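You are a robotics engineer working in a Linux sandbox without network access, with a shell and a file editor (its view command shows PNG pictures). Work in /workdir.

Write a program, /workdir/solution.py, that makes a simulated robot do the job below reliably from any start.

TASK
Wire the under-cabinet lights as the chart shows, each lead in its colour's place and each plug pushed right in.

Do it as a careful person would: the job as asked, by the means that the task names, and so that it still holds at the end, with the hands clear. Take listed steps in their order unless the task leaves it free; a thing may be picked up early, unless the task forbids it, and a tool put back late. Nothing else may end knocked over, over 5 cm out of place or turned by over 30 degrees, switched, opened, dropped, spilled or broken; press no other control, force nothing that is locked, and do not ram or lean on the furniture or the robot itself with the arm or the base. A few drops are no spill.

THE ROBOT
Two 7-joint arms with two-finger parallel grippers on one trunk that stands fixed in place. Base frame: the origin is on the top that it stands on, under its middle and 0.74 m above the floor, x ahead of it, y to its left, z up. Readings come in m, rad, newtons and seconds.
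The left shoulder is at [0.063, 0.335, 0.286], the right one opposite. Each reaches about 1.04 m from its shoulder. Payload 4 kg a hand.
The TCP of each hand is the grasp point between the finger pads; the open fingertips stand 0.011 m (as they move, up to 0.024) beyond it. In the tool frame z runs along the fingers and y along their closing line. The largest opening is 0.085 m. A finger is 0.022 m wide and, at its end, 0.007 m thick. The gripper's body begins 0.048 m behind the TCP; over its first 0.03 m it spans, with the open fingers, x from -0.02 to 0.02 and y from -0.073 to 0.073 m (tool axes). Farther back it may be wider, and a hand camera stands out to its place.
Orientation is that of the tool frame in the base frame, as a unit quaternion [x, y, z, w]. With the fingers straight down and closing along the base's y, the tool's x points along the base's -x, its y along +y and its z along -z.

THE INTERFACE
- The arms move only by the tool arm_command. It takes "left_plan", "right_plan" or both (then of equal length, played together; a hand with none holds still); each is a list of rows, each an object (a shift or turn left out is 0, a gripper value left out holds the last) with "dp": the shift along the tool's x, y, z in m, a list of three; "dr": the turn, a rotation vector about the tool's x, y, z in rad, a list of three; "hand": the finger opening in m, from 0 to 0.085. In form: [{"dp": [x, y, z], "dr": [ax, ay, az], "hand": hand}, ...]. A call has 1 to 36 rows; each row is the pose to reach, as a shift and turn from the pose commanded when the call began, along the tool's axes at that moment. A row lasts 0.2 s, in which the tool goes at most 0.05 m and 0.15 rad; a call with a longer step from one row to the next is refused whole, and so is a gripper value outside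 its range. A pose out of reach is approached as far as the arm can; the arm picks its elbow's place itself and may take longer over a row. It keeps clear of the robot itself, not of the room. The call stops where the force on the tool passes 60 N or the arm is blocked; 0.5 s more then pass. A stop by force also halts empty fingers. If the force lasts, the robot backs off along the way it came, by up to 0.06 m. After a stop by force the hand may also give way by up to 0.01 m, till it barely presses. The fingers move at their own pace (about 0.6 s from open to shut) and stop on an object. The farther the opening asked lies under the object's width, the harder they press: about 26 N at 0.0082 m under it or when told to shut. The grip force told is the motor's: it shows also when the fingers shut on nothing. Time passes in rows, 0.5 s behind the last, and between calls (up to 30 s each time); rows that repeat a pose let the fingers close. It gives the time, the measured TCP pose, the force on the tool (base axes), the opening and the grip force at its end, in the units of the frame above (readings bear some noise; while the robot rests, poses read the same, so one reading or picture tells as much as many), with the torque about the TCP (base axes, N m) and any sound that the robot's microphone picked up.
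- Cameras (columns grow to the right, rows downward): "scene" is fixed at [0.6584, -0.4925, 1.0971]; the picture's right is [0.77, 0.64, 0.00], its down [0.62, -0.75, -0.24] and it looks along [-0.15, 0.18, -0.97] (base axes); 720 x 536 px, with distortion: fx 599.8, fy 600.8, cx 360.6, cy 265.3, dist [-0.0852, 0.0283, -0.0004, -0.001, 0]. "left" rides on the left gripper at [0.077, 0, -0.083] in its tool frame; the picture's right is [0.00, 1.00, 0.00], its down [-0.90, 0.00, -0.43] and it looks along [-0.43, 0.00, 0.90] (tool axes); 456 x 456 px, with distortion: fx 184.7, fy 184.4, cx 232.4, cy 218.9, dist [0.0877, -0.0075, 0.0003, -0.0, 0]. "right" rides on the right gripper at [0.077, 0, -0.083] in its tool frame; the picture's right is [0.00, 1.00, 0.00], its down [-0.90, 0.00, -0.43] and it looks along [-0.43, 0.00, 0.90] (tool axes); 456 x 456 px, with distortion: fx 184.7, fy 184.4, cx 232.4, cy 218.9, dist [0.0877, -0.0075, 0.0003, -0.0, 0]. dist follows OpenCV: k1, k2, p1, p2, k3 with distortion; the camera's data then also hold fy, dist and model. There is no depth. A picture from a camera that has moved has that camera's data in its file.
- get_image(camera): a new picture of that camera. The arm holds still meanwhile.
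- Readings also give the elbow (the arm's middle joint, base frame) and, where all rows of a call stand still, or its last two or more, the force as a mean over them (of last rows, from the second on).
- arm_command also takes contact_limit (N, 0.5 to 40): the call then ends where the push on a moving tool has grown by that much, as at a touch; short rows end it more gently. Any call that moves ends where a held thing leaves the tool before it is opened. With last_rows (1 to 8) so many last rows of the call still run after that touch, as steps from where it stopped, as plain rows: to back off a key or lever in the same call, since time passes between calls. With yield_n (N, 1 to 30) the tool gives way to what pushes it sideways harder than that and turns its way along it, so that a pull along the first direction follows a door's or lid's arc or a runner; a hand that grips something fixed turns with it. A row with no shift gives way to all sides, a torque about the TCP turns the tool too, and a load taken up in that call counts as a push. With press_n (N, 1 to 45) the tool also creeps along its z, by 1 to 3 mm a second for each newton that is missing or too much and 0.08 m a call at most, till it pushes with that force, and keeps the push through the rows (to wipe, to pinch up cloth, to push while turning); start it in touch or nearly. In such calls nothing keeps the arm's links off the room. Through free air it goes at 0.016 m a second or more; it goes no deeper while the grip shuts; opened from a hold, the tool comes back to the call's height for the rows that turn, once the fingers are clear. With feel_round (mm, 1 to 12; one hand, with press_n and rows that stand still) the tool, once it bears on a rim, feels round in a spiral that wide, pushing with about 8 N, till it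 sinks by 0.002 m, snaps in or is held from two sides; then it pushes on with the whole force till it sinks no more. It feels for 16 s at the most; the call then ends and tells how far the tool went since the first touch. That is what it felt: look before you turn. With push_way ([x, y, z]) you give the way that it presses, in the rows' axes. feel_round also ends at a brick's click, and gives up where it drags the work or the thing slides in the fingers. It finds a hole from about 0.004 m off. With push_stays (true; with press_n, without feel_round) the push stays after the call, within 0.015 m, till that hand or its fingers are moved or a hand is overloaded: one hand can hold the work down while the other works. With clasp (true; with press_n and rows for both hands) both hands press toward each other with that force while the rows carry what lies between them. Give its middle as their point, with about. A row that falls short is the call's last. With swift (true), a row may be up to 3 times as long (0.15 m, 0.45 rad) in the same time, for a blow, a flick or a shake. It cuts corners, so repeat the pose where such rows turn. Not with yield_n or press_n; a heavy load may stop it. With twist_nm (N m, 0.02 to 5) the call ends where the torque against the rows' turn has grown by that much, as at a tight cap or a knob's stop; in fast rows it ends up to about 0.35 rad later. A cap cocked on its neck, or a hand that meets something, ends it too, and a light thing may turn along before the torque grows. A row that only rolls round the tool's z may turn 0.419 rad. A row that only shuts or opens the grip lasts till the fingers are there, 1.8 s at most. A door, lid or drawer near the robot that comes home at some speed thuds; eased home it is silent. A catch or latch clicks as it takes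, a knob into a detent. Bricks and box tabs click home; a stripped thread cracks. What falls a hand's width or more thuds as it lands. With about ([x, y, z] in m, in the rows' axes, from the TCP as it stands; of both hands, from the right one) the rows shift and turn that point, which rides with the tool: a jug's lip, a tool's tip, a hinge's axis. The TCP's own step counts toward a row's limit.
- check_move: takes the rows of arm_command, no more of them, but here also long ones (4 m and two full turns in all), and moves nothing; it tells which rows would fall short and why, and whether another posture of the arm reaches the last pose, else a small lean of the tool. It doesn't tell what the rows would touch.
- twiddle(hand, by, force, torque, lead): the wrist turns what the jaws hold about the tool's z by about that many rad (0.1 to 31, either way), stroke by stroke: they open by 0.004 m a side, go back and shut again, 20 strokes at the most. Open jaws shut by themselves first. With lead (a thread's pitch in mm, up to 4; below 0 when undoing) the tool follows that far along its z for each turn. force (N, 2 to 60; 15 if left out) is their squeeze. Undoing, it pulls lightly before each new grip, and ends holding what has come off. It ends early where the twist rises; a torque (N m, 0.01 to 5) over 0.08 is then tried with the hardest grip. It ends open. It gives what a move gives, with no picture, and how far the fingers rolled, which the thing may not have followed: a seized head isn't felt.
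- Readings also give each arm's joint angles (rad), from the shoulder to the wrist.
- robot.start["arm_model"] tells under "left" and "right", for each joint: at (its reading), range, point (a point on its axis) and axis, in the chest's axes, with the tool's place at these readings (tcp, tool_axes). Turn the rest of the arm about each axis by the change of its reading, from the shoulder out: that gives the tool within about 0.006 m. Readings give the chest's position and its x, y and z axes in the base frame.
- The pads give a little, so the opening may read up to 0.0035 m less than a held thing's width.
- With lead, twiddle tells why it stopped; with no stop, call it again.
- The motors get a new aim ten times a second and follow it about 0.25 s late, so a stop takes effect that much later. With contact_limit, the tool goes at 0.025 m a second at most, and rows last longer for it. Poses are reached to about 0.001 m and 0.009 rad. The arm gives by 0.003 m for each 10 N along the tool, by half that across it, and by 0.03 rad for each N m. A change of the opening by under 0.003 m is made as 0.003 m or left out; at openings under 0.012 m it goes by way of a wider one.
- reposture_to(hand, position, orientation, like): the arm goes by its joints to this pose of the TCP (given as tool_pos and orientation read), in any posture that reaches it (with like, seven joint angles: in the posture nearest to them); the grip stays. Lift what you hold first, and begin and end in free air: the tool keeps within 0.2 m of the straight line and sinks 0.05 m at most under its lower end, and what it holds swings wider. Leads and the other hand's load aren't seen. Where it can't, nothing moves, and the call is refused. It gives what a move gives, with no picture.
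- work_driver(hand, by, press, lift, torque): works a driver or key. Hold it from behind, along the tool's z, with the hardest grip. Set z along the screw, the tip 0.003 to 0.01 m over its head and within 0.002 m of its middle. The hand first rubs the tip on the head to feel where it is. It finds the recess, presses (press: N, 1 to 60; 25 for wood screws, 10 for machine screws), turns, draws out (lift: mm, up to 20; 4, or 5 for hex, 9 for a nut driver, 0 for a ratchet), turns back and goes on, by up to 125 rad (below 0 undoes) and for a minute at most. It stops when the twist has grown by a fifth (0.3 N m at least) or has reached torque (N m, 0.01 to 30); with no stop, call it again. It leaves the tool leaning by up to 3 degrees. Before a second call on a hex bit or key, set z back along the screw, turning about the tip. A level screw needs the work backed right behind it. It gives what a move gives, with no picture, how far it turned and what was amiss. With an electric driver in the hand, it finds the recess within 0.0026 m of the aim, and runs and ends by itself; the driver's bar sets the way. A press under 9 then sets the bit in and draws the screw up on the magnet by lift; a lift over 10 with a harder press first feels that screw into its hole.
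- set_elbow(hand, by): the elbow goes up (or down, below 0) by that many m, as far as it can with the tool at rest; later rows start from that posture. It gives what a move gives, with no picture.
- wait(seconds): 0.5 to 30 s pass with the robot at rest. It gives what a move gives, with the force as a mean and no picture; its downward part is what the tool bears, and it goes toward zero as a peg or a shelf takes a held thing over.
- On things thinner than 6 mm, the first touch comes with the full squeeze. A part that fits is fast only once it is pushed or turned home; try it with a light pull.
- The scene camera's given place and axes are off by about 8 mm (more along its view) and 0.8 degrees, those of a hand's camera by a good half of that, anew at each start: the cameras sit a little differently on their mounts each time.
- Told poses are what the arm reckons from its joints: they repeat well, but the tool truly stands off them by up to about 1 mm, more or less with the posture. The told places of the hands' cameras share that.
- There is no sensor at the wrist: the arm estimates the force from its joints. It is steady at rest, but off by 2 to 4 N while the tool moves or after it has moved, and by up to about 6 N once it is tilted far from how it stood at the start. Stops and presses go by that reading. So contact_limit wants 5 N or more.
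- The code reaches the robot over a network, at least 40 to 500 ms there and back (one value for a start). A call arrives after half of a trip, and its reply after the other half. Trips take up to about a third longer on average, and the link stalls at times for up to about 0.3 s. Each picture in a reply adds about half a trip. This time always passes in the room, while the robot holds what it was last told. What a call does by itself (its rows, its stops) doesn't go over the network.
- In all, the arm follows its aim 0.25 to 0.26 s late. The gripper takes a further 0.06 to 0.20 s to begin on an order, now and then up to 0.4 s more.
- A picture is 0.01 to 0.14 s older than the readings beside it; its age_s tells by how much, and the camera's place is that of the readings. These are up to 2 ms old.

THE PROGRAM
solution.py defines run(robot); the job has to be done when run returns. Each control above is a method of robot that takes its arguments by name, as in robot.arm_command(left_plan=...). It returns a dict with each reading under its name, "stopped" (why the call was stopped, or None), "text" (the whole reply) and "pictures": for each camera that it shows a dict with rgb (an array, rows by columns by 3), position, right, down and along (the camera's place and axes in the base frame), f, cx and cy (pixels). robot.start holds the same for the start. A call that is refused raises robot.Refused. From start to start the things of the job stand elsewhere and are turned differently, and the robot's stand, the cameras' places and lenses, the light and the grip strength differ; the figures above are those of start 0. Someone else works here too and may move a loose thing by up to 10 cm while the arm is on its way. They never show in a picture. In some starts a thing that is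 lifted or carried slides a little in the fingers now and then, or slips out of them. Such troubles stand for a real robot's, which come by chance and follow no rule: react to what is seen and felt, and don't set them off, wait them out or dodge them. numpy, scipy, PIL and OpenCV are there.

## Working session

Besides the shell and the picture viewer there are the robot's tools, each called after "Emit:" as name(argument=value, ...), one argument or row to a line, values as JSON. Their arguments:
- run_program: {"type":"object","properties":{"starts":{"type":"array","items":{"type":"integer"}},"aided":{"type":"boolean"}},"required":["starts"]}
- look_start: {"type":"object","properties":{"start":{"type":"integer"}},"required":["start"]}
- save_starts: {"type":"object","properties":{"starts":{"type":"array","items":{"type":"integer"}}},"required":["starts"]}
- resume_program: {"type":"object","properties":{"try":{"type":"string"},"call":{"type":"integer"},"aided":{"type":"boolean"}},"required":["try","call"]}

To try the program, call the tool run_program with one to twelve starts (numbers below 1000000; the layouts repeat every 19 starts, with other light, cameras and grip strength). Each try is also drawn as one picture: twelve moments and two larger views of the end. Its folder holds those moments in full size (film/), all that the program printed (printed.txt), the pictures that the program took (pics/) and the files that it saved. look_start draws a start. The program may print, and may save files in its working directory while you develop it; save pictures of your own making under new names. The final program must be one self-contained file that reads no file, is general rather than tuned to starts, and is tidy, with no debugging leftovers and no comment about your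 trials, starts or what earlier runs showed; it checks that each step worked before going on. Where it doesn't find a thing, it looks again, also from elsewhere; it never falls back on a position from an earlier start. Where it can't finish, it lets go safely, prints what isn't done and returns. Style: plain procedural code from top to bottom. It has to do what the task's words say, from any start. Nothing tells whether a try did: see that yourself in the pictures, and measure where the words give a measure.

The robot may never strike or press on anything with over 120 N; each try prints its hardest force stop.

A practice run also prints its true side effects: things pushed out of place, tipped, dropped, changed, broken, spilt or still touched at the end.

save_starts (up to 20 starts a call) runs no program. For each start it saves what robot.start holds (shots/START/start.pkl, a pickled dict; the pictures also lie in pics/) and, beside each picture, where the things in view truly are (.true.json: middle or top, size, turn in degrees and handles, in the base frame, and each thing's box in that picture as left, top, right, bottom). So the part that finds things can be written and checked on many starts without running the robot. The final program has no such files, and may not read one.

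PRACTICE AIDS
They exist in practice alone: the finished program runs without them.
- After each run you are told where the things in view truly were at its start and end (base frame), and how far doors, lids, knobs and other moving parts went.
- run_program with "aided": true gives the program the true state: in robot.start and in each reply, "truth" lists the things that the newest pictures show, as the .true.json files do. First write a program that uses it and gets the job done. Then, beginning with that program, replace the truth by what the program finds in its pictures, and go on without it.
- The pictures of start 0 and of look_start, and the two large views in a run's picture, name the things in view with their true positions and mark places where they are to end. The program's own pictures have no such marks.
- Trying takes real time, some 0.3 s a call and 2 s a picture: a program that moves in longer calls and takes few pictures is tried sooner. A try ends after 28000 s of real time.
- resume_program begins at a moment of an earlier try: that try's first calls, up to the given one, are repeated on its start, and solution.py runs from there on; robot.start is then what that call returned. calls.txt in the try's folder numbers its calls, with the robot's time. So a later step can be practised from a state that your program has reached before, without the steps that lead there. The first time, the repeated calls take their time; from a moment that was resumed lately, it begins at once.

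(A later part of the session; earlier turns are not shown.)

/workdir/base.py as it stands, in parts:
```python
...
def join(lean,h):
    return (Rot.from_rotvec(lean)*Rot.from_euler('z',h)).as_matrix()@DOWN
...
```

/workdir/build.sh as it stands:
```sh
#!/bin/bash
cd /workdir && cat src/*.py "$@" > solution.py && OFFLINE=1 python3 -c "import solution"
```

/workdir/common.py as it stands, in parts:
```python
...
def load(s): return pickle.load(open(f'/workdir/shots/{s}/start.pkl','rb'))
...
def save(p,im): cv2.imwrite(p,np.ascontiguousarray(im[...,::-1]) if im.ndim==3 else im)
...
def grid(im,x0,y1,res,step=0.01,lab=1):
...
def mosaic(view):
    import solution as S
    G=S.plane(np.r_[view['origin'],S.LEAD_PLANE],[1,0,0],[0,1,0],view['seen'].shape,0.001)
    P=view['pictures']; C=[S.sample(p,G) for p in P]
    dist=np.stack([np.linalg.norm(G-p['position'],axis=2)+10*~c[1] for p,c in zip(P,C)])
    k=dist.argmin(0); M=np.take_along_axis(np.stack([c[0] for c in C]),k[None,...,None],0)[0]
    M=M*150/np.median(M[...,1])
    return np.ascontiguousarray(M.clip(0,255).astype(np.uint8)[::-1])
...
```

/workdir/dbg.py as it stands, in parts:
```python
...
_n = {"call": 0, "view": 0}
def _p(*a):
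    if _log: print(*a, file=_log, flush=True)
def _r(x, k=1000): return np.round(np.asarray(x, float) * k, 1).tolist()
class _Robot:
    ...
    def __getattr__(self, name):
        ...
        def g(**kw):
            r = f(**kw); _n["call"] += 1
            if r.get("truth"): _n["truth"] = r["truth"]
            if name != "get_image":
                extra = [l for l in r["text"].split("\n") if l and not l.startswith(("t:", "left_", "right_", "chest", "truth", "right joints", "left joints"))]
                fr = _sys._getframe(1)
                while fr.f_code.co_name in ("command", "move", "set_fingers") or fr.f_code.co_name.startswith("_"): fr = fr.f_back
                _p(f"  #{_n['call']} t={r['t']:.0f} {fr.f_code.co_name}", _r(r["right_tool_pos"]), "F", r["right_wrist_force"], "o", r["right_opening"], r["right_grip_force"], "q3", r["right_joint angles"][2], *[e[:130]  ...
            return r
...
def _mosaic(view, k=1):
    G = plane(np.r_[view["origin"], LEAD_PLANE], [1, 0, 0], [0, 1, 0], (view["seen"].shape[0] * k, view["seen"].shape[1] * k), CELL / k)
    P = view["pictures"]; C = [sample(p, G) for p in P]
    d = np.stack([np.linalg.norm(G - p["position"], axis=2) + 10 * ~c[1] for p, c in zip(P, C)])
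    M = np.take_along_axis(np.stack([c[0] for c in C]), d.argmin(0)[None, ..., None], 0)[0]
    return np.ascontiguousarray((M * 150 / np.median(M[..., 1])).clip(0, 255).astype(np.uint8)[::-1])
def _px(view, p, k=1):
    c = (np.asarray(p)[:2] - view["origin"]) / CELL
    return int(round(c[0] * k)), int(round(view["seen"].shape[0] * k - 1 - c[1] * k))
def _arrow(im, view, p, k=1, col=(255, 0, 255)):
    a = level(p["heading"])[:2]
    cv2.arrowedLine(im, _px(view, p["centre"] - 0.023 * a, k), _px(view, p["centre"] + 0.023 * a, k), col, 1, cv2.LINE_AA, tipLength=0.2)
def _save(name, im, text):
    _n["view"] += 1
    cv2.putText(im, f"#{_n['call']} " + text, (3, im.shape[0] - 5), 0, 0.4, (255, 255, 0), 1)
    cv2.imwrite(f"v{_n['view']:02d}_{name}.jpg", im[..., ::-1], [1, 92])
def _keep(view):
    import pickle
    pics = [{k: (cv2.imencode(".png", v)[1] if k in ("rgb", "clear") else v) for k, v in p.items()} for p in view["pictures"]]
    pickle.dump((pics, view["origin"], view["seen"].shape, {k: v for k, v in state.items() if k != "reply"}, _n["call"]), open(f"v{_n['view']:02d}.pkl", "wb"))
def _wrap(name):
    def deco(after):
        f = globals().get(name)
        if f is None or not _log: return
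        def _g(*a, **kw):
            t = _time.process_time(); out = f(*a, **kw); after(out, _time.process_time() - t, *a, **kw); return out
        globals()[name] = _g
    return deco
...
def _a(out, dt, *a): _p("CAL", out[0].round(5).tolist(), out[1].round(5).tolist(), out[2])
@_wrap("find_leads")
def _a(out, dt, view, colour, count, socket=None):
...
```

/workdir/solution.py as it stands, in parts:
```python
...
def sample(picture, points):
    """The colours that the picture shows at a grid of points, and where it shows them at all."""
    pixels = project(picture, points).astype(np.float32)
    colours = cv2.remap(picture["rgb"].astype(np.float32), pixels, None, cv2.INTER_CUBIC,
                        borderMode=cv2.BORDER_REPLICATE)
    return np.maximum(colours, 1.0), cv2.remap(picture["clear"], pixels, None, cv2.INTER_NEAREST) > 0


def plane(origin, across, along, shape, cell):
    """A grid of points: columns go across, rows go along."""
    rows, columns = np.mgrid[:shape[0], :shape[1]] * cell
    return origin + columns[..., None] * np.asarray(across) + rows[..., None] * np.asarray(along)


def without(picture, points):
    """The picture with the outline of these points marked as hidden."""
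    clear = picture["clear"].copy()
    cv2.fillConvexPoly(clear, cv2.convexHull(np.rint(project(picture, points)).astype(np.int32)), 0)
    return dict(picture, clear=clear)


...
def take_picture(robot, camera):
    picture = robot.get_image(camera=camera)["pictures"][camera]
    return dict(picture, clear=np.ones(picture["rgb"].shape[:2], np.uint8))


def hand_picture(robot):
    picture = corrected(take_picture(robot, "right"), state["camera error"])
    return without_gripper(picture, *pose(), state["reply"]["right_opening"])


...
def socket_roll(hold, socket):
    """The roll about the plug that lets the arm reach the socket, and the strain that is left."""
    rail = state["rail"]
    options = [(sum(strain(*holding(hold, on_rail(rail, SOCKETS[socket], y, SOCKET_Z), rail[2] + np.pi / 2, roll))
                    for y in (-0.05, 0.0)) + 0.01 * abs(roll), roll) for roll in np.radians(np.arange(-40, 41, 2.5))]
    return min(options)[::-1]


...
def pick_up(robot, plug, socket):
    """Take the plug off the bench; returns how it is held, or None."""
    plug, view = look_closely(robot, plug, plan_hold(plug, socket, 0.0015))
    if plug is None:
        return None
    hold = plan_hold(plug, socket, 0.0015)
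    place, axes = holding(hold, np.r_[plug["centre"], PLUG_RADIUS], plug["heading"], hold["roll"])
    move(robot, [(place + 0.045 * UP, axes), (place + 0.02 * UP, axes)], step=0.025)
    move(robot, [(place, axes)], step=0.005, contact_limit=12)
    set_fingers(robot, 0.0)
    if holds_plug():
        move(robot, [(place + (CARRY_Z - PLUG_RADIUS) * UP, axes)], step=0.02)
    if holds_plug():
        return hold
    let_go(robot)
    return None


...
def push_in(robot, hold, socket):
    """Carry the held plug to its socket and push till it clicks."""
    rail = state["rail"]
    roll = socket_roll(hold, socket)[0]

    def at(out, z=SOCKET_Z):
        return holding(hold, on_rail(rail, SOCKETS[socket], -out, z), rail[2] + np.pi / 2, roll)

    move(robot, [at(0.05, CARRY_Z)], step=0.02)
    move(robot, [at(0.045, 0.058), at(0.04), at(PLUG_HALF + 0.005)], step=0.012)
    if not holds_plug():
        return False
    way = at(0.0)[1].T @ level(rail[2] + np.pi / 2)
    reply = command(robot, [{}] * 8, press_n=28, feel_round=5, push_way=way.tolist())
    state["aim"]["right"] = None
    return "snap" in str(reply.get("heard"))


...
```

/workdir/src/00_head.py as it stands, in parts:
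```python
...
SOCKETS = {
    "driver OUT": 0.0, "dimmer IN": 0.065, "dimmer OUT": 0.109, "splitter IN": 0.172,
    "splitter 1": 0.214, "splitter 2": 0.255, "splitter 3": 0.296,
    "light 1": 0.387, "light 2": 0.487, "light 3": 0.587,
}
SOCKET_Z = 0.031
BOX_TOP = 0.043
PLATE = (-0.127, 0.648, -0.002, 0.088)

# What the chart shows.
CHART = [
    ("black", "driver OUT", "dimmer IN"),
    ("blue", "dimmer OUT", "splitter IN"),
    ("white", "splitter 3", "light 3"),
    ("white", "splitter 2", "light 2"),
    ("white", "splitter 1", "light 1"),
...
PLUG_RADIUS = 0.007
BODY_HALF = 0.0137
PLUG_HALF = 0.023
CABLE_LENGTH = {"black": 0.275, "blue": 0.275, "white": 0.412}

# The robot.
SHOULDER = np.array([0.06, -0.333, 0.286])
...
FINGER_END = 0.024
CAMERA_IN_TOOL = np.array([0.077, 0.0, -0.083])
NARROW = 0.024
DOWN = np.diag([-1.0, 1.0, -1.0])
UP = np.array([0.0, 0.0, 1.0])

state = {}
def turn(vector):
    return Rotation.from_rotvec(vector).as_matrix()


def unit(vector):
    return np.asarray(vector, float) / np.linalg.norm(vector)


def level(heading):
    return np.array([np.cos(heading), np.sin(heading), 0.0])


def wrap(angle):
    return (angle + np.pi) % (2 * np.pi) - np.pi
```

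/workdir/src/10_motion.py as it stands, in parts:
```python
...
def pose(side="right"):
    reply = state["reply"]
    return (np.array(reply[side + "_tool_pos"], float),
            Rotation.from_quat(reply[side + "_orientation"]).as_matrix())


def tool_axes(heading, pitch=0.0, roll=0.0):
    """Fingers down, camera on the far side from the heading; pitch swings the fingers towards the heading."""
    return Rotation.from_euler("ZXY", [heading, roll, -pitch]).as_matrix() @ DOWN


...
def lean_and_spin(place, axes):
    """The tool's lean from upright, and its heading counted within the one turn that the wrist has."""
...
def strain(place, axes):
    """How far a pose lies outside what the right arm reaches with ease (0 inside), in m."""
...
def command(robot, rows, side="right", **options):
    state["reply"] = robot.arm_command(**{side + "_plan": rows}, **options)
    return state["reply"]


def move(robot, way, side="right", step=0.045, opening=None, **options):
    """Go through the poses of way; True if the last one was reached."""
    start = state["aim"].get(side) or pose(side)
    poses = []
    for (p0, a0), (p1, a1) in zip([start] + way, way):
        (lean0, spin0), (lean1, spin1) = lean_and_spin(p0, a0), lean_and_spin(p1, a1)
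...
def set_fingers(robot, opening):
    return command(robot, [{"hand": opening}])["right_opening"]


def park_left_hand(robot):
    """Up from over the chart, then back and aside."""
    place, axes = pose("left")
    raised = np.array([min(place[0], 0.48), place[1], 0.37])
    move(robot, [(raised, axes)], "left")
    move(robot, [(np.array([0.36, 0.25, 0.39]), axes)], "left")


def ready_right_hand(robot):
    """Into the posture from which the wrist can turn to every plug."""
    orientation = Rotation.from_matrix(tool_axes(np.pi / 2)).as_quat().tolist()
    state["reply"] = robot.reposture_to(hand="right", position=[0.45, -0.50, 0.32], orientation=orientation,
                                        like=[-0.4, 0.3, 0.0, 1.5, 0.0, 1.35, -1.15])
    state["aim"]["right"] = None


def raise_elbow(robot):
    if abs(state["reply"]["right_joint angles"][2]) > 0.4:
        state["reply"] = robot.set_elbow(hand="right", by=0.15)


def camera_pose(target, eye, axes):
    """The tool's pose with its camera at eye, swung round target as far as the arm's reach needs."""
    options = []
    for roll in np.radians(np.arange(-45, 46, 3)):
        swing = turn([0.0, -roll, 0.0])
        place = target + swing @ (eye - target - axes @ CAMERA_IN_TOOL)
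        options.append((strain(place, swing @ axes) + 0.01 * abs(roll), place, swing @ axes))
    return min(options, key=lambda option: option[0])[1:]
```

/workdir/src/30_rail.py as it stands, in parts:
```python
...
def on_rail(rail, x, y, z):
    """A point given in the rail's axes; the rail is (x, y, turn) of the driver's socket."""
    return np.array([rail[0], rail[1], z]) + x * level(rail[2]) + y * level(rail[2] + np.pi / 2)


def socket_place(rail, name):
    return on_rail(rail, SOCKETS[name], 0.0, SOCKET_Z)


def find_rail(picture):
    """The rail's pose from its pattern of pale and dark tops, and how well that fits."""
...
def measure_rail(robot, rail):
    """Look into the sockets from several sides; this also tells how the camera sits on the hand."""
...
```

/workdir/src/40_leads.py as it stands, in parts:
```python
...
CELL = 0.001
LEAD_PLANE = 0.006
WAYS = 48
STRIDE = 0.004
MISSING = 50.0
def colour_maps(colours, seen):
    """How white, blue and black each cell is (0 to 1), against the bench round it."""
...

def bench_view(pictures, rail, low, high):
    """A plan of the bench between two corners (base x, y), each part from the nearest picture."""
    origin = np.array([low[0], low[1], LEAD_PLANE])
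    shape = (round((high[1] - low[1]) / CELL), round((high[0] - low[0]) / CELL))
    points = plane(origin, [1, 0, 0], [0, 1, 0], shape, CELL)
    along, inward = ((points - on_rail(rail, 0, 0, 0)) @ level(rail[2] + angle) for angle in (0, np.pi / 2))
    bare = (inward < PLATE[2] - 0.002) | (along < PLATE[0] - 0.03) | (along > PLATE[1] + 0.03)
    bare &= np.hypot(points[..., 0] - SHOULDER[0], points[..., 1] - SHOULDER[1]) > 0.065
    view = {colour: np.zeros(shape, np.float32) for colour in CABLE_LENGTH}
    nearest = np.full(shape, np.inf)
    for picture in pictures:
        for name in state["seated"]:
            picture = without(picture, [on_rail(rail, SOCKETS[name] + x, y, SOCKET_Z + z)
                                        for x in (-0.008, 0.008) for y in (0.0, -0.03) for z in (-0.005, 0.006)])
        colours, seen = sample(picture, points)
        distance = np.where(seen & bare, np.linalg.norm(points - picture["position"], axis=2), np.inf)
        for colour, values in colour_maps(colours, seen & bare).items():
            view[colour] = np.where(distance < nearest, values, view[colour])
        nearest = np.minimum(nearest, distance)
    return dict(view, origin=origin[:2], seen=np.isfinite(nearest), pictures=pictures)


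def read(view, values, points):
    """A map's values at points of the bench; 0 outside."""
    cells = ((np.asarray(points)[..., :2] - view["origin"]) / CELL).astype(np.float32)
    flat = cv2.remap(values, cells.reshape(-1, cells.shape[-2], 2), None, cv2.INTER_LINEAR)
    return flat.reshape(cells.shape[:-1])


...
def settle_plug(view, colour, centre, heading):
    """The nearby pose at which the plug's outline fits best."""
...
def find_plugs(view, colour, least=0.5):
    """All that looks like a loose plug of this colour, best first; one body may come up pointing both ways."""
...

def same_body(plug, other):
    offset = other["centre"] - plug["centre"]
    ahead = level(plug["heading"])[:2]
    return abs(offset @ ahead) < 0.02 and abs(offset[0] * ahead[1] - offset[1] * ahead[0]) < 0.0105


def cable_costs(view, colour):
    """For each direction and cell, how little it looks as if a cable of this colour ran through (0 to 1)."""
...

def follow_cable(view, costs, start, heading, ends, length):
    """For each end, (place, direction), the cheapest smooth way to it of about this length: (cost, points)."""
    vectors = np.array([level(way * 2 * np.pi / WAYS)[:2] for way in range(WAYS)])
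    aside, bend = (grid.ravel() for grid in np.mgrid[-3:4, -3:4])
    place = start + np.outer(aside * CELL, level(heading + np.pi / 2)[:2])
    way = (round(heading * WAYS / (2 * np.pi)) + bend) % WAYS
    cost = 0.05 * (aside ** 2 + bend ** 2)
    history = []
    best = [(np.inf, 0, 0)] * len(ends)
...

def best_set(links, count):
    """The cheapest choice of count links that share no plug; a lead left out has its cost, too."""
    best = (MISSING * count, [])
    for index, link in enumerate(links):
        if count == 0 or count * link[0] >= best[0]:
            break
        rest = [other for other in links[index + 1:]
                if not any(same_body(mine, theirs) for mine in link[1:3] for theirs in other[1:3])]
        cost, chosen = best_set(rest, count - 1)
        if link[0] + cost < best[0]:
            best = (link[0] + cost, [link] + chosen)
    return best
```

```bash
cd /workdir && cp -r src src_v1 && python3 - <<'E'
import re
def sub(path, old, new, n=1):
    s=open(path).read(); assert old in s, (path, old); open(path,'w').write(s.replace(old,new) if n==0 else s.replace(old,new,n))
sub('src/00_head.py','''PLATE = (-0.127, 0.648, -0.002, 0.088)
''','''PLATE = (-0.127, 0.648, -0.002, 0.088)
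BENCH_EDGE = -0.218
''')
sub('src/00_head.py','''PLUG_HALF = 0.023
''','''PLUG_HALF = 0.023
SEATED_OUT = 0.0125
CABLE_RADIUS = 0.002
''')
sub('src/00_head.py','''NARROW = 0.024
''','''NARROW = 0.024
HOVER_Z = 0.09
''')
sub('src/10_motion.py','''    state["reply"] = robot.arm_command(**{side + "_plan": rows}, **options)
    return state["reply"]
''','''    state["reply"] = robot.arm_command(**{side + "_plan": rows}, **options)
    if heard("pop"):
        state["unsure"] = True
    return state["reply"]


def heard(sound):
    return sound in str(state["reply"].get("heard"))
''')
sub('src/10_motion.py','''        options.append((strain(place, swing @ axes) + 0.01 * abs(roll), place, swing @ axes))
    return min(options, key=lambda option: option[0])[1:]''','''        place[2] = max(place[2], HOVER_Z)
        options.append((strain(place, swing @ axes) + 0.01 * abs(roll), place, swing @ axes))
    return min(options, key=lambda option: option[0])[1:]''')
sub('src/30_rail.py','''def socket_place(rail, name):''','''def rail_coordinates(rail, points):
    offsets = np.asarray(points)[..., :2] - rail[:2]
    return offsets @ level(rail[2])[:2], offsets @ level(rail[2] + np.pi / 2)[:2]


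def socket_place(rail, name):''')
s=open('src/40_leads.py').read()
a=s.index('def bench_view'); b=s.index('def read(')
s=s[:a]+'''def plan_view(pictures, low, high, height=LEAD_PLANE):
    """A plan of what is in front of the rail between two corners (base x, y), each part from the nearest picture."""
    origin = np.array([low[0], low[1], height])
    shape = (round((high[1] - low[1]) / CELL), round((high[0] - low[0]) / CELL))
    points = plane(origin, [1, 0, 0], [0, 1, 0], shape, CELL)
    along, inward = rail_coordinates(state["rail"], points)
    bare = (inward < PLATE[2] - 0.002) | (along < PLATE[0] - 0.03) | (along > PLATE[1] + 0.03)
    bare &= np.hypot(points[..., 0] - SHOULDER[0], points[..., 1] - SHOULDER[1]) > 0.065
    view = {colour: np.zeros(shape, np.float32) for colour in CABLE_LENGTH}
    nearest = np.full(shape, np.inf)
    for picture in pictures:
        colours, seen = sample(picture, points)
        distance = np.where(seen & bare, np.linalg.norm(points - picture["position"], axis=2), np.inf)
        for colour, values in colour_maps(colours, seen & bare).items():
            view[colour] = np.where(distance < nearest, values, view[colour])
        nearest = np.minimum(nearest, distance)
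    seen = np.isfinite(nearest)
    fixed = ~seen
    for name in state["seated"]:
        fixed |= (abs(along - SOCKETS[name]) < 0.012) & (inward > -0.045)
    loose = np.clip((np.max(list(view.values()), axis=0) - 0.25) / 0.3, 0, 1) * (inward > BENCH_EDGE + 0.006)
    return dict(view, origin=origin[:2], seen=seen, pictures=pictures, clutter=np.maximum(loose, fixed),
                fixed=fixed.astype(np.float32))


def bench_picture(robot):
    """A picture of the hand's camera in which the seated plugs count as hidden."""
    picture = hand_picture(robot)
    for name in state["seated"]:
        picture = without(picture, [on_rail(state["rail"], SOCKETS[name] + x, y, SOCKET_Z + z)
                                    for x in (-0.008, 0.008) for y in (0.0, -0.03) for z in (-0.005, 0.006)])
    return picture


'''+s[b:]
a=s.index('def follow_cable'); b=s.index('def best_set')
s=s[:a]+'''def follow_cable(view, costs, plug, others):
    """The cheapest smooth way of a cable's length from plug to each of the others, as (cost, points);
    and the points as far as the cable can be seen at all."""
    length = CABLE_LENGTH[plug["colour"]]
    vectors = np.array([level(way * 2 * np.pi / WAYS)[:2] for way in range(WAYS)])
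    aside, bend = (grid.ravel() for grid in np.mgrid[-3:4, -3:4])
    place = cable_end(plug) + np.outer(aside * CELL, level(plug["heading"] + np.pi / 2)[:2])
    way = (round((plug["heading"] + np.pi) * WAYS / (2 * np.pi)) + bend) % WAYS
    cost = 0.05 * (aside ** 2 + bend ** 2)
    history = []
    best = [(np.inf, 0, 0)] * len(others)
    farthest = (np.inf, 0, 0)
    bends = np.arange(-3, 4)
    for step in range(int((length + 0.05) / STRIDE)):
        parent = np.repeat(np.arange(len(cost)), len(bends))
        bend = np.tile(bends, len(cost))
        way = (way[parent] + bend) % WAYS
        place = place[parent] + STRIDE * vectors[way]
        column, row = np.rint((place - view["origin"]) / CELL).astype(int).T
        inside = (row >= 0) & (row < costs.shape[1]) & (column >= 0) & (column < costs.shape[2])
        cost = cost[parent] + 0.06 * bend ** 2 + np.where(
            inside, costs[way % (WAYS // 2), row * inside, column * inside], 0.6)
        order = np.argsort(cost)
        order = order[cost[order] < cost[order[0]] + 16]
        keys = ((row[order] + 500) // 2 * 2000 + (column[order] + 500) // 2) * WAYS + way[order]
        keep = order[np.sort(np.unique(keys, return_index=True)[1])][:8000]
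        place, way, cost = place[keep], way[keep], cost[keep]
        history.append((place, parent[keep]))
        too_long = (step + 1) * STRIDE - length
        if too_long < 0:
            farthest = min(farthest, (cost[0] - 0.4 * step, step, 0))
        for index, other in enumerate(others if too_long > -0.05 else []):
            total = (cost + np.sum((place - cable_end(other)) ** 2, axis=1) / 0.004 ** 2
                     + 8 * (1 - vectors[way] @ level(other["heading"])[:2]) + (too_long / 0.01) ** 2)
            best[index] = min(best[index], (total.min(), step, total.argmin()))
    ways = []
    for total, step, index in best + [farthest]:
        points = []
        for place, parent in history[step::-1]:
            points.append(place[index])
            index = parent[index]
        ways.append((total, np.array(points[::-1])))
    return ways[:-1], ways[-1][1]


def cable_end(plug):
    return plug["centre"] - PLUG_HALF * level(plug["heading"])[:2]


def seated_plug(view, name, colour):
    """A plug in its socket, where the plan shows it: it stands higher than the bench."""
    heading = state["rail"][2] + np.pi / 2
    end = socket_place(state["rail"], name) - (SEATED_OUT + PLUG_HALF) * level(heading)
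    eye = min((picture["position"] for picture in view["pictures"]), key=lambda eye: np.linalg.norm(eye - end))
    end = eye + (end - eye) * (eye[2] - LEAD_PLANE) / (eye[2] - end[2])
    return {"colour": colour, "centre": (end + PLUG_HALF * level(heading))[:2], "heading": heading, "score": 0.9,
            "reversed": False, "socket": name}


def find_leads(view, colour, count, sockets):
    """The likeliest set of up to count leads, as (cost, plug, plug), and all plugs; some stand in these sockets.

    A plug's "cable" holds the points of its cable, from the plug on."""
    plugs = [seated_plug(view, name, colour) for name in sockets] + find_plugs(view, colour)[:16]
    costs = cable_costs(view, colour)
    links = []
    for index, plug in enumerate(plugs):
        if plug["reversed"] or plug["score"] < 0.7:
            continue
        others = [other for other in plugs[index + 1:] if "socket" not in other
                  and ("socket" in plug or not same_body(plug, other))]
        ways, plug["cable"] = follow_cable(view, costs, plug, others)
        links += [(cost + 40 * (1.8 - plug["score"] - other["score"]),
                   dict(plug, cable=cable), dict(other, cable=cable[::-1]))
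                  for other, (cost, cable) in zip(others, ways)]
    links = sorted((link for link in links if link[0] < MISSING), key=lambda link: link[0])
    return best_set(links, count)[1], [plug for plug in plugs if "cable" in plug]


'''+s[b:]
s=s.replace('''def same_body(plug, other):
''','''def same_body(plug, other):
    if "socket" in plug or "socket" in other:
        return plug.get("socket") == other.get("socket")
''').replace('''        others = [other for other in plugs[index + 1:] if "socket" not in other
                  and ("socket" in plug or not same_body(plug, other))]
''','''        others = [other for other in plugs[index + 1:] if "socket" not in other and not same_body(plug, other)]
''').replace("link[1:3]","link[1:]").replace("other[1:3]","other[1:]")
open('src/40_leads.py','w').write(s)
E
cat > src/50_handle.py <<'E'
# ---------------------------------------------------------------- taking a plug and pushing it in

CARRY_Z = 0.058
CROWDED = 20.0


def grip_axes(heading, hold, roll):
    return tool_axes(heading, hold["pitch"], roll) @ turn(UP * hold["flip"])


def holding(hold, centre, heading, roll):
    """The tool's pose that has the held thing's middle at centre."""
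    axes = grip_axes(heading, hold, roll)
    return centre - axes @ hold["offset"], axes


def at_socket(hold, socket, out, z=SOCKET_Z):
    """The tool's pose that has the held plug's middle so far out from the socket."""
    rail = state["rail"]
    return holding(hold, on_rail(rail, SOCKETS[socket], -out, z), rail[2] + np.pi / 2, socket_roll(hold, socket)[0])


def socket_roll(hold, socket):
    """The roll about the plug that lets the arm reach the socket, and the strain that is left."""
    rail = state["rail"]
    options = [(sum(strain(*holding(hold, on_rail(rail, SOCKETS[socket], y, SOCKET_Z), rail[2] + np.pi / 2, roll))
                    for y in (-0.05, 0.0)) + 0.01 * abs(roll), roll) for roll in np.radians(np.arange(-40, 41, 2.5))]
    return min(options)[::-1]


def holds_for(centre, heading, clearance):
    """The ways to grip a lying thing with the fingertips clearance over the bench, as (cost, hold), best first."""
    options = []
    for flip in (0.0, np.pi):
        for pitch in np.radians([-25, -20, -15, -10, -5, 0, 5, 10, 15, 20, 25, 30]):
            for roll in np.radians([0, -5, 5, -10, 10, -15, 15, -20, 20]):
                lowest = (FINGER_END * np.cos(pitch) * np.cos(roll) + 0.011 * abs(np.sin(pitch))
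                          + 0.017 * abs(np.sin(roll)))
                depth = (clearance + lowest - centre[2]) / (np.cos(pitch) * np.cos(roll))
                hold = {"flip": flip, "pitch": pitch, "roll": roll}
                hold["offset"] = depth * UP + grip_axes(heading, hold, roll).T @ (0.0025 * level(heading))
                options.append((strain(*holding(hold, centre, heading, roll)) + 0.03 * abs(pitch - 0.05)
                                + 0.08 * abs(roll), hold))
    return sorted(options, key=lambda option: option[0])


def plan_hold(plug, socket):
    """How to take a lying plug so that the arm also reaches its socket, with the hand clear of the rail."""
    centre = np.r_[plug["centre"], PLUG_RADIUS]
    best = (np.inf, None)
    for cost, hold in holds_for(centre, plug["heading"], 0.0015):
        if cost > best[0]:
            break
        if hold["pitch"] > np.radians(-11):
            start = lean_and_spin(*holding(hold, centre, plug["heading"], hold["roll"]))[1]
            end = lean_and_spin(*at_socket(hold, socket, 0.0))[1]
            cost += socket_roll(hold, socket)[1] + 0.02 * abs(end - start)
            best = min(best, (cost, hold), key=lambda option: option[0])
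    return best[1]


def crowding(view, clutter, centre, heading, radius):
    """How much (mm2) lies where the fingers come down and close on a thing of this radius."""
    along, across = (grid.ravel() for grid in np.mgrid[-0.013:0.0091:CELL, radius + 0.003:radius + 0.0131:CELL])
    return sum(read(view, clutter, centre + np.outer(along, level(heading)[:2])
                    + np.outer(across, level(heading + side)[:2])).sum() for side in (-np.pi / 2, np.pi / 2))


def plug_crowding(view, plug):
    return crowding(view, view["clutter"], plug["centre"], plug["heading"], PLUG_RADIUS)


def look_closely(robot, plug, flip):
    """The plug as seen from right above it, with the plan of the bench round it; None if it is no longer there."""
    centre = np.r_[plug["centre"], 0.0]
    poses = [camera_pose(centre, centre + 0.175 * UP, tool_axes(plug["heading"] + flip + half)) for half in (0, np.pi)]
    costs = [strain(place, axes) + 0.1 * np.linalg.norm(axes[:2, 2]) for place, axes in poses]
    place, axes = poses[int(costs[1] + 0.015 < costs[0])]
    move(robot, [(place + 0.04 * UP, axes), (place, axes)], opening=NARROW)
    view = plan_view([bench_picture(robot)], centre[:2] - 0.08, centre[:2] + 0.08)
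    fits = [settle_plug(view, plug["colour"], centre + offset * level(plug["heading"] + np.pi / 2), plug["heading"])
            for offset in (0.0, -0.005, 0.005)]
    fit = max(fits, key=lambda fit: fit["score"])
    same = np.linalg.norm(fit["centre"] - plug["centre"]) < 0.012 and abs(wrap(fit["heading"] - plug["heading"])) < 0.4
    return (fit if same and fit["score"] > min(0.7, plug["score"] - 0.12) else None), view


def holds_plug():
    return 0.0115 < state["reply"]["right_opening"] < 0.0155


def come_down(robot, place, axes, opening, limit):
    """Lower the open fingers to a pose, gently; True if nothing held them up on the way."""
    over = np.r_[place[:2], place[2] + 0.05]
    if not move(robot, [(over + 0.02 * UP, axes), (over, axes)], step=0.03, opening=opening):
        return False
    move(robot, [(place, axes)], step=0.005, contact_limit=limit)
    return np.linalg.norm(pose()[0] - place) < 0.002


def let_go(robot, opening=NARROW):
    set_fingers(robot, opening)
    place, axes = pose()
    clear = place - 0.03 * axes[:, 2]
    move(robot, [(clear, axes), (np.r_[clear[:2], max(clear[2], HOVER_Z + 0.02)], axes)], step=0.025)


def pick_up(robot, plug, socket):
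    """Take the plug off the bench; returns how it is held, or None."""
    hold = plan_hold(plug, socket)
    place, axes = holding(hold, np.r_[plug["centre"], PLUG_RADIUS], plug["heading"], hold["roll"])
    if come_down(robot, place, axes, NARROW, 12):
        set_fingers(robot, 0.0)
        if holds_plug() and move(robot, [(place + (CARRY_Z - PLUG_RADIUS) * UP, axes)], step=0.005, contact_limit=8):
            if holds_plug():
                return hold
        elif holds_plug():
            move(robot, [(place + 0.002 * UP, axes)], step=0.005, contact_limit=8)
    let_go(robot)
    return None


def push_in(robot, hold, socket):
    """Carry the held plug to its socket and push till it clicks."""
    way = [at_socket(hold, socket, out, z) for out, z in ((0.05, CARRY_Z), (0.045, CARRY_Z), (0.04, SOCKET_Z))]
    if not move(robot, way, step=0.012, contact_limit=12) or not holds_plug():
        return False
    place, axes = at_socket(hold, socket, PLUG_HALF + 0.005)
    move(robot, [(place, axes)], step=0.005, contact_limit=8)
    inward = axes.T @ level(state["rail"][2] + np.pi / 2)
    command(robot, [{}] * 8, press_n=28, feel_round=5, push_way=inward.tolist())
    state["aim"]["right"] = None
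    return heard("snap")


def put_down(robot, hold, view):
    """Lay the held plug on a free patch of the bench nearby."""
    rail = state["rail"]
    heading = rail[2] + np.pi / 2
    place, axes = pose()
    x, y = rail_coordinates(rail, place + axes @ hold["offset"])
    move(robot, [(place - max(y + 0.05, 0.0) * level(heading), axes)], step=0.005, contact_limit=20)
    spots = [on_rail(rail, x + aside, -out, PLUG_RADIUS + 0.003)
             for aside in np.arange(-0.06, 0.061, 0.01) for out in np.arange(0.06, 0.151, 0.01)]
    spot = min(spots, key=lambda spot: crowding(view, view["clutter"], spot[:2], heading, PLUG_RADIUS)
               + 200 * np.linalg.norm(spot[:2] - place[:2]))
    roll = min(np.radians(np.arange(-40, 41, 5)), key=lambda r: strain(*holding(hold, spot, heading, r)) + 0.01 * abs(r))
    place, axes = holding(hold, spot + 0.017 * abs(np.sin(roll)) * UP, heading, roll)
    move(robot, [(place + 0.04 * UP, axes), (place, axes)], step=0.01, contact_limit=10)


def plug_in(robot, hold, socket, view):
    """Push the held plug home, or else lay it down again; the hand ends clear."""
    if push_in(robot, hold, socket):
        state["seated"].add(socket)
    elif holds_plug():
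        put_down(robot, hold, view)
    else:
        state["unsure"] = True
    let_go(robot)


# ---------------------------------------------------------------- freeing a plug

def plan_pull(view, cable, centre, heading, lengths):
    """Where to pinch a cable, and the shift that brings its plug, now at centre, to a free patch of the bench."""
    rail = state["rail"]
    own = np.zeros(view["seen"].shape, np.uint8)
    cells = np.rint((np.vstack([centre + PLUG_HALF * level(heading)[:2], cable]) - view["origin"]) / CELL).astype(np.int32)
    cv2.polylines(own, [cells[:2]], False, 1, 18)
    cv2.polylines(own, [cells[1:36]], False, 1, 9)
    others = np.maximum(view["clutter"] * (1 - own), view["fixed"])
    pinches = []
    for index in range(2, min(30, len(cable) - 3)):
        ahead = cable[index - 2] - cable[index + 2]
        way = np.arctan2(ahead[1], ahead[0])
        cost = (crowding(view, others, cable[index], way, CABLE_RADIUS) + 1.5 * index
                + 1e4 * max(0.0, BENCH_EDGE + 0.015 - rail_coordinates(rail, cable[index])[1]))
        pinches.append((cost, index, way))
    options = []
    for cost, index, way in sorted(pinches)[:6]:
        point = np.r_[cable[index], CABLE_RADIUS]
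        effort, hold = holds_for(point, way, 0.0)[0]
        place, axes = holding(hold, point, way, hold["roll"])
        for length in lengths:
            for swerve in np.radians(np.arange(-90, 91, 15)):
                shift = -length * level(way + swerve)
                outs = [-rail_coordinates(rail, spot + shift[:2])[1] for spot in (centre, cable[index])]
                stray = sum(max(0.0, 0.05 - out, out + BENCH_EDGE + 0.045) for out in outs)
                options.append((cost + crowding(view, others, centre + shift[:2], heading, PLUG_RADIUS + 0.002)
                                + 3000 * (stray + strain(place + shift, axes)) + 1000 * effort
                                + 15 * swerve ** 2 + 200 * length, place, axes, shift))
    return min(options, key=lambda option: option[0])[1:] if options else None


def pull_cable(robot, place, axes, shift, lift):
    """Pinch a cable that lies on the bench and lay it down again further on."""
    gap = 2 * CABLE_RADIUS + 0.011
    come_down(robot, place - 0.003 * UP, axes, gap, 7)
    touch = pose()[0]
    if np.linalg.norm(touch - place) < 0.005:
        move(robot, [(touch + 0.001 * UP, axes)])
        set_fingers(robot, 0.0)
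        start = touch + 0.25 * shift + lift * UP
        move(robot, [(start, axes), (start + 0.6 * shift, axes), (touch + shift + 0.006 * UP, axes)],
             step=0.005, contact_limit=8)
    let_go(robot, gap)


def pull_clear(robot, view, plug):
    """Draw a plug out from among other things by its cable."""
    plan = plan_pull(view, plug["cable"], plug["centre"], plug["heading"], (0.035, 0.05, 0.065, 0.08))
    if plan:
        pull_cable(robot, *plan, 0.02)


def fetch_end(robot, view, cable):
    """Draw in the end of a cable whose plug is out of sight, over the bench's edge or under something."""
    off = np.nonzero(rail_coordinates(state["rail"], cable)[1] < BENCH_EDGE)[0]
    cable = cable[:off[0] if len(off) else None][::-1]
    if len(cable) > 20:
        ahead = cable[0] - cable[3]
        plan = plan_pull(view, cable[:-12], cable[0] + PLUG_HALF * unit(ahead), np.arctan2(ahead[1], ahead[0]), (0.11,))
        if plan:
            pull_cable(robot, *plan, 0.06)


# ---------------------------------------------------------------- checking the sockets

def look_at_sockets(robot):
    """For each socket that shows a plug, by how much that stands out further than a seated one."""
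    rail = state["rail"]
    heading = rail[2] + np.pi / 2
    colours = {name: colour for colour, *names in CHART for name in names}
    gaps = {}
    for first, last in ((7, 8), (9, 9), (3, 6), (0, 2)):
        names = list(SOCKETS)[first:last + 1]
        target = on_rail(rail, np.mean([SOCKETS[name] for name in names]), -0.02, SOCKET_Z)
        move(robot, [camera_pose(target, target + 0.15 * UP, tool_axes(heading + np.pi))], opening=NARROW)
        view = plan_view([hand_picture(robot)], target[:2] - [0.12, 0.08], target[:2] + [0.12, 0.04], SOCKET_Z)
        for name in names:
            fit = max((settle_plug(view, colours[name], on_rail(rail, SOCKETS[name], -SEATED_OUT - gap, 0.0), heading)
                       for gap in (0.0, 0.007)), key=lambda fit: fit["score"])
            x, y = rail_coordinates(rail, fit["centre"])
            if fit["score"] > 0.6 and abs(x - SOCKETS[name]) < 0.006 and abs(wrap(fit["heading"] - heading)) < 0.4:
                gaps[name] = -y - SEATED_OUT
    return gaps


def draw_out(robot, socket, gap):
    """Take the plug that stands in this socket out of it; returns how it is held, or None if there is none."""
    rail = state["rail"]
    centre = on_rail(rail, SOCKETS[socket], -SEATED_OUT - gap, 0.0)
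    hold = plan_hold({"centre": centre[:2], "heading": rail[2] + np.pi / 2}, socket)
    if not come_down(robot, *at_socket(hold, socket, SEATED_OUT + gap), NARROW, 12):
        let_go(robot)
        return None
    set_fingers(robot, 0.0)
    state["seated"].discard(socket)
    if holds_plug():
        move(robot, [at_socket(hold, socket, 0.04)], step=0.004, contact_limit=25)
    if holds_plug():
        return hold
    let_go(robot)
    return None


def check_sockets(robot):
    """Look at the sockets, and seat anew each plug that is not surely right in."""
    state["unsure"] = False
    gaps = look_at_sockets(robot)
    for name in SOCKETS:
        sure = name in state["seated"] and gaps.get(name, 1.0) < 0.003
        if not sure and (name in state["seated"] or name in gaps):
            hold = draw_out(robot, name, np.clip(gaps.get(name, 0.0), 0.0, 0.01))
            if hold:
                plug_in(robot, hold, name, state["view"])


E
cat > src/90_run.py <<'E'
# ---------------------------------------------------------------- the job

def survey(robot, anchor, again):
    """A plan of the bench in front of the rail, with one picture right over the socket anchor; or from elsewhere."""
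    rail = state["rail"]
    aside, out, height = ((0.0, 0.095, 0.26), (0.05, 0.15, 0.22), (-0.05, 0.05, 0.22))[again % 3]
    stations = SOCKETS[anchor] + aside + 0.85 * height * np.arange(-4, 5)
    stations = np.unique(np.clip([x for x in stations if -0.12 < x < 0.74], -0.02, 0.64))
    if pose()[0][0] > on_rail(rail, 0.3, 0, 0)[0]:
        stations = stations[::-1]
    pictures = []
    for x in stations:
        target = on_rail(rail, x, -out, 0.0)
        move(robot, [camera_pose(target, target + height * UP, tool_axes(rail[2] - np.pi / 2))], opening=NARROW)
        if len(pictures) == 1:
            raise_elbow(robot)
        pictures.append(bench_picture(robot))
    state["view"] = plan_view(pictures, rail[:2] + [-0.22, -0.26], rail[:2] + [0.78, 0.02])
    return state["view"]


def first_move(lead, left_socket, right_socket):
    """The plug to start with and its socket, such that the loop opens and the other plug stays on the bench."""
    _, left, right = lead
    ahead = level(left["heading"]) + level(right["heading"])
    if np.cross(ahead, np.r_[left["centre"] - right["centre"], 0.0])[2] < 0:
        left, right = right, left
    return (left, left_socket) if ahead[0] > 0 and left["colour"] != "white" else (right, right_socket)


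def next_move(view, colour, left_socket, right_socket):
    """The plug to take next for this line of the chart and its socket; or None and the cable that leads to it."""
    lines = [names for shade, *names in CHART if shade == colour and not set(names) <= state["seated"]]
    leads, plugs = find_leads(view, colour, len(lines), [name for names in lines for name in names
                                                         if name in state["seated"]])
    trusted = [lead for lead in leads if lead[0] < (35 if len(leads) == len(lines) else 18)]
    spare = [plug for plug in plugs if "socket" not in plug and plug["score"] > 0.8
             and not any(same_body(plug, other) for lead in trusted for other in lead[1:])]
    for seated, socket in ((left_socket, right_socket), (right_socket, left_socket)):
        if seated in state["seated"]:
            found = [lead[2] for lead in trusted if lead[1].get("socket") == seated] + (spare if len(lines) == 1 else [])
            if found:
                return found[0], socket
            return None, next(plug["cable"] for plug in plugs if plug.get("socket") == seated)
    moves = [first_move(lead, left_socket, right_socket) for lead in trusted if "socket" not in lead[1]]
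    moves = moves or [(plug, right_socket) for plug in spare]
    return min(moves, default=(None, None), key=lambda move: 0.001 * min(plug_crowding(view, move[0]), 50) + np.linalg.norm(
        (move[0]["centre"] - socket_place(state["rail"], move[1])[:2]) * [1, 2]))


def wire(robot, colour, left_socket, right_socket):
    """Join two sockets by a lead of this colour, one plug after the other, looking anew after each step."""
    misses, pulls, failed_at = 0, 0, None
    for _ in range(12):
        if state["unsure"]:
            check_sockets(robot)
        if {left_socket, right_socket} <= state["seated"] or misses > 5:
            return
        view = survey(robot, left_socket if left_socket in state["seated"] else right_socket, misses)
        plug, goal = next_move(view, colour, left_socket, right_socket)
        if plug is None:
            misses += 1
            if misses > 1 and goal is not None:
                fetch_end(robot, view, goal)
            continue
        fit, close_view = look_closely(robot, plug, plan_hold(plug, goal)["flip"])
        if fit is None:
            misses += 1
            continue
        stuck = failed_at is not None and np.linalg.norm(fit["centre"] - failed_at) < 0.01
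        if stuck or plug_crowding(close_view, fit) > CROWDED * (1 + pulls ** 2):
            pull_clear(robot, view, plug)
            pulls, failed_at = pulls + 1, None
            continue
        hold = pick_up(robot, fit, goal)
        if hold:
            plug_in(robot, hold, goal, view)
            misses, pulls = 0, 0
        failed_at = None if hold else fit["centre"]


def run(robot):
    state.update(reply=robot.start, aim={}, seated=set(), unsure=False)
    park_left_hand(robot)
    ready_right_hand(robot)
    rail, score = find_rail(take_picture(robot, "scene"))
    state["rail"], state["camera error"], good = measure_rail(robot, rail)
    for _ in range(2):
        for line in CHART:
            wire(robot, *line)
        check_sockets(robot)
        if len(state["seated"]) == len(SOCKETS):
            break
    print("not plugged in:", [name for name in SOCKETS if name not in state["seated"]])
E
python3 - <<'E'
s=open('/workdir/dbg.py').read()
a=s.index('@_wrap("find_leads")')
s=s[:a]+'''def _step(c): _n["s"] = _n.get("s", "") + c
@_wrap("find_leads")
def _a(out, dt, view, colour, count, sockets):
    im = _mosaic(view); leads, plugs = out
    for p in plugs:
        if not any(same_body(p, o) for l in leads for o in l[1:]):
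            _arrow(im, view, p, 1, (0, 255, 0))
            if "socket" in p:
                for q in p["cable"][::2]: cv2.circle(im, _px(view, q), 0, (0, 255, 0), 1)
    for cost, a, b in leads:
        for q in a["cable"][::2]: cv2.circle(im, _px(view, q), 0, (255, 0, 0), 1)
        _arrow(im, view, a); _arrow(im, view, b)
    text = f"{colour} {count} {sockets} " + " ".join(f"{l[0]:.0f}({l[1]['score']:.2f},{l[2]['score']:.2f})" for l in leads)
    _save("survey", im, text); _keep(view); _p("LEADS", _n["view"], text, f"{dt:.1f}s")
@_wrap("look_closely")
def _a(out, dt, robot, plug, flip):
    fit, view = out; im = _mosaic(view, 2)
    _arrow(im, view, plug, 2, (0, 255, 255))
    if fit: _arrow(im, view, fit, 2)
    text = f"{fit['score']:.2f} c{plug_crowding(view, fit):.0f}/{plug_crowding(state['view'], plug):.0f}" if fit else "gone"
    _save("close", im, text); _keep(view)
    if not fit: _step("g")
    _p("CLOSE", _n["view"], text, _r(plug["centre"]), round(np.degrees(plug["heading"])), fit and _r(fit["centre"] - plug["centre"]))
@_wrap("pick_up")
def _a(out, dt, robot, plug, socket):
    _p("PICK", socket, out and np.degrees([out["flip"], out["pitch"], out["roll"]]).round().tolist()); _step("" if out else "p")
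@_wrap("push_in")
def _a(out, dt, robot, hold, socket): _p("PUSH", socket, out, _r(socket_place(state["rail"], socket))); _step("+" if out else "x")
@_wrap("next_move")
def _a(out, dt, *a): _step("" if out[0] else "?")
@_wrap("plan_pull")
def _a(out, dt, view, cable, centre, heading, lengths):
    _step("c" if len(lengths) > 1 else "f")
    if out:
        im = _mosaic(view); tip = out[0] + FINGER_END * out[1][:, 2]
        cv2.arrowedLine(im, _px(view, tip), _px(view, tip + out[2]), (255, 0, 0), 1, cv2.LINE_AA); cv2.circle(im, _px(view, centre), 9, (255, 0, 255), 1)
        _save("pull", im, "pull")
    _p("PULL", _n["view"], out and (_r(out[0]), _r(out[2])))
@_wrap("look_at_sockets")
def _a(out, dt, robot): _step("|"); _p("SOCKETS", {k: round(v * 1000, 1) for k, v in out.items()}, "seated", len(state["seated"]))
@_wrap("draw_out")
def _a(out, dt, robot, socket, gap): _step("d" if out else "e"); _p("DRAW", socket, bool(out))
_run = run
def run(robot):
    r = _Robot(robot)
    try:
        _run(r)
        if "view" in state: survey(r, "splitter 2", 0); _save("survey", _mosaic(state["view"]), "last"); _keep(state["view"])
    finally:
        print("STEPS", _n.get("s")); _p("STEPS", _n.get("s"))
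'''
s=s.replace('''if k != "reply"}''','''if k not in ("reply", "view")}''').replace('''in ("command", "move", "set_fingers")''','''in ("command", "move", "set_fingers")''')
s=s.replace('''*[e[:130] for e in extra])''','''*[e[:90] for e in extra])''')
open('/workdir/dbg.py','w').write(s)
E
./build.sh dbg.py && cat >> common.py <<'E'
def loadview(path, height=None):
    import solution as S
    pics,origin,shape,st,call=pickle.load(open(path,'rb'))
    S.state.update(st)
    P=[{k:(cv2.imdecode(v,-1) if k in('rgb','clear') else v) for k,v in p.items()} for p in pics]
    return S.plan_view(P,origin,origin+np.array(shape[::-1])*0.001)
E
cat > t_p.py <<'E'
from common import *
import solution as S,time
v=loadview('runs/011_start8/v04.pkl')
t=time.time()
for col,l,r in S.CHART[:4]:
    p,g=S.next_move(v,col,l,r); print(col,l,p and (p['centre'],S.plug_crowding(v,p)),g if p else None,time.time()-t)
    if p:
        print(S.plan_hold(p,g),time.time()-t); pl=S.plan_pull(v,p['cable'],p['centre'],p['heading'],(0.035,0.05,0.065,0.08)); print(pl[0],pl[2],time.time()-t)
save('v/a.png',np.vstack([mosaic(v),np.repeat((v['clutter'][::-1,:,None]*255).astype(np.uint8),3,2)]))
E
python3 t_p.py
```

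```text
black driver OUT (array([ 0.25806952, -0.21780546]), np.float32(2.1401856)) driver OUT 6.267459154129028
{'flip': 3.141592653589793, 'pitch': np.float64(-0.17453292519943295), 'roll': np.float64(0.0), 'offset': array([2.46201938e-03, 3.01035705e-19, 1.99206300e-02])} 6.714848756790161
[ 0.22259968 -0.21863162  0.02631484] [-4.8985872e-18 -8.0000000e-02 -0.0000000e+00] 6.951833009719849
blue dimmer OUT (array([ 0.42882732, -0.23117626]), np.float32(28.530186)) dimmer OUT 11.023867130279541
{'flip': 3.141592653589793, 'pitch': np.float64(0.08726646259971647), 'roll': np.float64(0.0), 'offset': array([2.49048675e-03, 7.73669376e-19, 1.96592555e-02])} 11.53339409828186
[ 0.4007773  -0.25040185  0.02486739] [-0.03031089 -0.0175     -0.        ] 11.802657127380371
white splitter 3 (array([ 0.65636309, -0.20364953]), np.float32(213.06897)) light 3 23.08933115005493
{'flip': 0.0, 'pitch': np.float64(0.08726646259971647), 'roll': np.float64(0.0), 'offset': array([-2.49048675e-03,  2.80006627e-19,  1.96592555e-02])} 23.220019578933716
[ 0.65619726 -0.23870348  0.02486739] [-2.1431319e-18 -3.5000000e-02 -0.0000000e+00] 23.45322608947754
white splitter 2 (array([ 0.62777367, -0.31399031]), np.float32(0.0)) light 2 34.875832319259644
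{'flip': 3.141592653589793, 'pitch': np.float64(0.08726646259971647), 'roll': np.float64(0.0), 'offset': array([2.49048675e-03, 5.25437502e-19, 1.96592555e-02])} 35.23946762084961
[ 0.64335437 -0.3444272   0.02486739] [ 0.03139055 -0.0154801  -0.        ] 35.43193197250366
```

View /workdir/v/a.png

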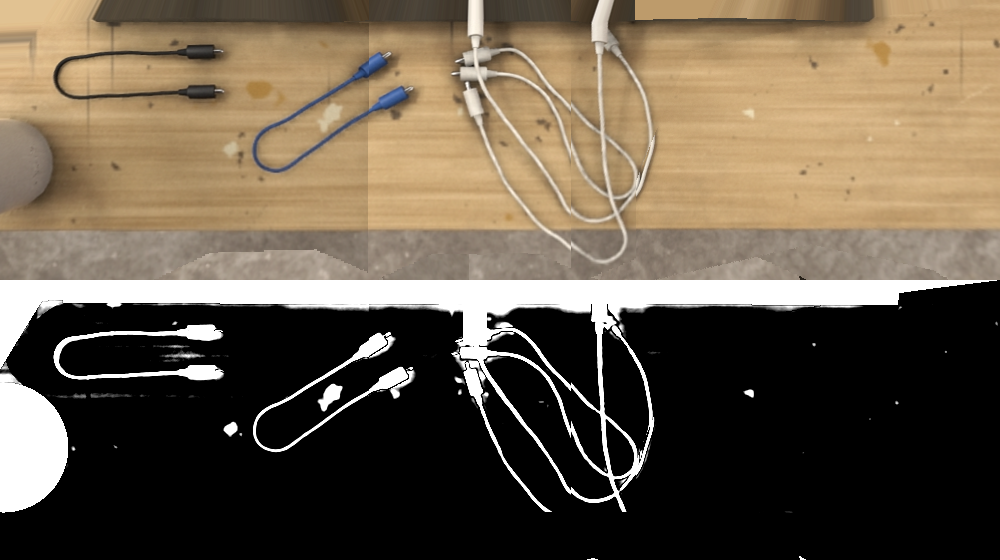

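```bash
cd /workdir && python3 - <<'E'
s=open('src/40_leads.py').read()
old=s[s.index('    loose = np.clip('):s.index('def bench_picture')]
new='''    loose = ((view["white"] > 0.35) | (view["blue"] > 0.35) | (view["black"] > 0.7)) & (inward > BENCH_EDGE + 0.006)
    _, labels, boxes, _ = cv2.connectedComponentsWithStats(cv2.dilate(loose.astype(np.uint8), np.ones((3, 3), np.uint8)))
    loose &= (boxes[:, 2:4].max(axis=1) * CELL > 0.035)[labels]
    return dict(view, origin=origin[:2], seen=seen, pictures=pictures, clutter=(loose | fixed).astype(np.float32),
                fixed=fixed.astype(np.float32))


'''
open('src/40_leads.py','w').write(s.replace(old,new))
E
./build.sh dbg.py; cat > t_p.py <<'E'
from common import *
import solution as S,time
ims=[]
for f in sorted(glob.glob('runs/01[012]_*/v*_close.jpg')):
    v=loadview(f.replace('_close.jpg','.pkl'))
    c=v['origin']+0.08
    best=max((p for col in S.CABLE_LENGTH for p in S.find_plugs(v,col) if np.linalg.norm(p['centre']-c)<0.01),key=lambda p:p['score'],default=None)
    im=np.vstack([mosaic(v),np.repeat((v['clutter'][::-1,:,None]*255).astype(np.uint8),3,2)])
    if best: cv2.putText(im,f"{S.plug_crowding(v,best):.0f}",(3,312),0,0.6,(255,255,0),2)
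    ims.append(im)
while len(ims)%10: ims.append(ims[0]*0)
save('v/a.png',np.vstack([np.hstack(ims[k:k+10]) for k in range(0,len(ims),10)]))
E
python3 t_p.py
```

```text
(no output)
```

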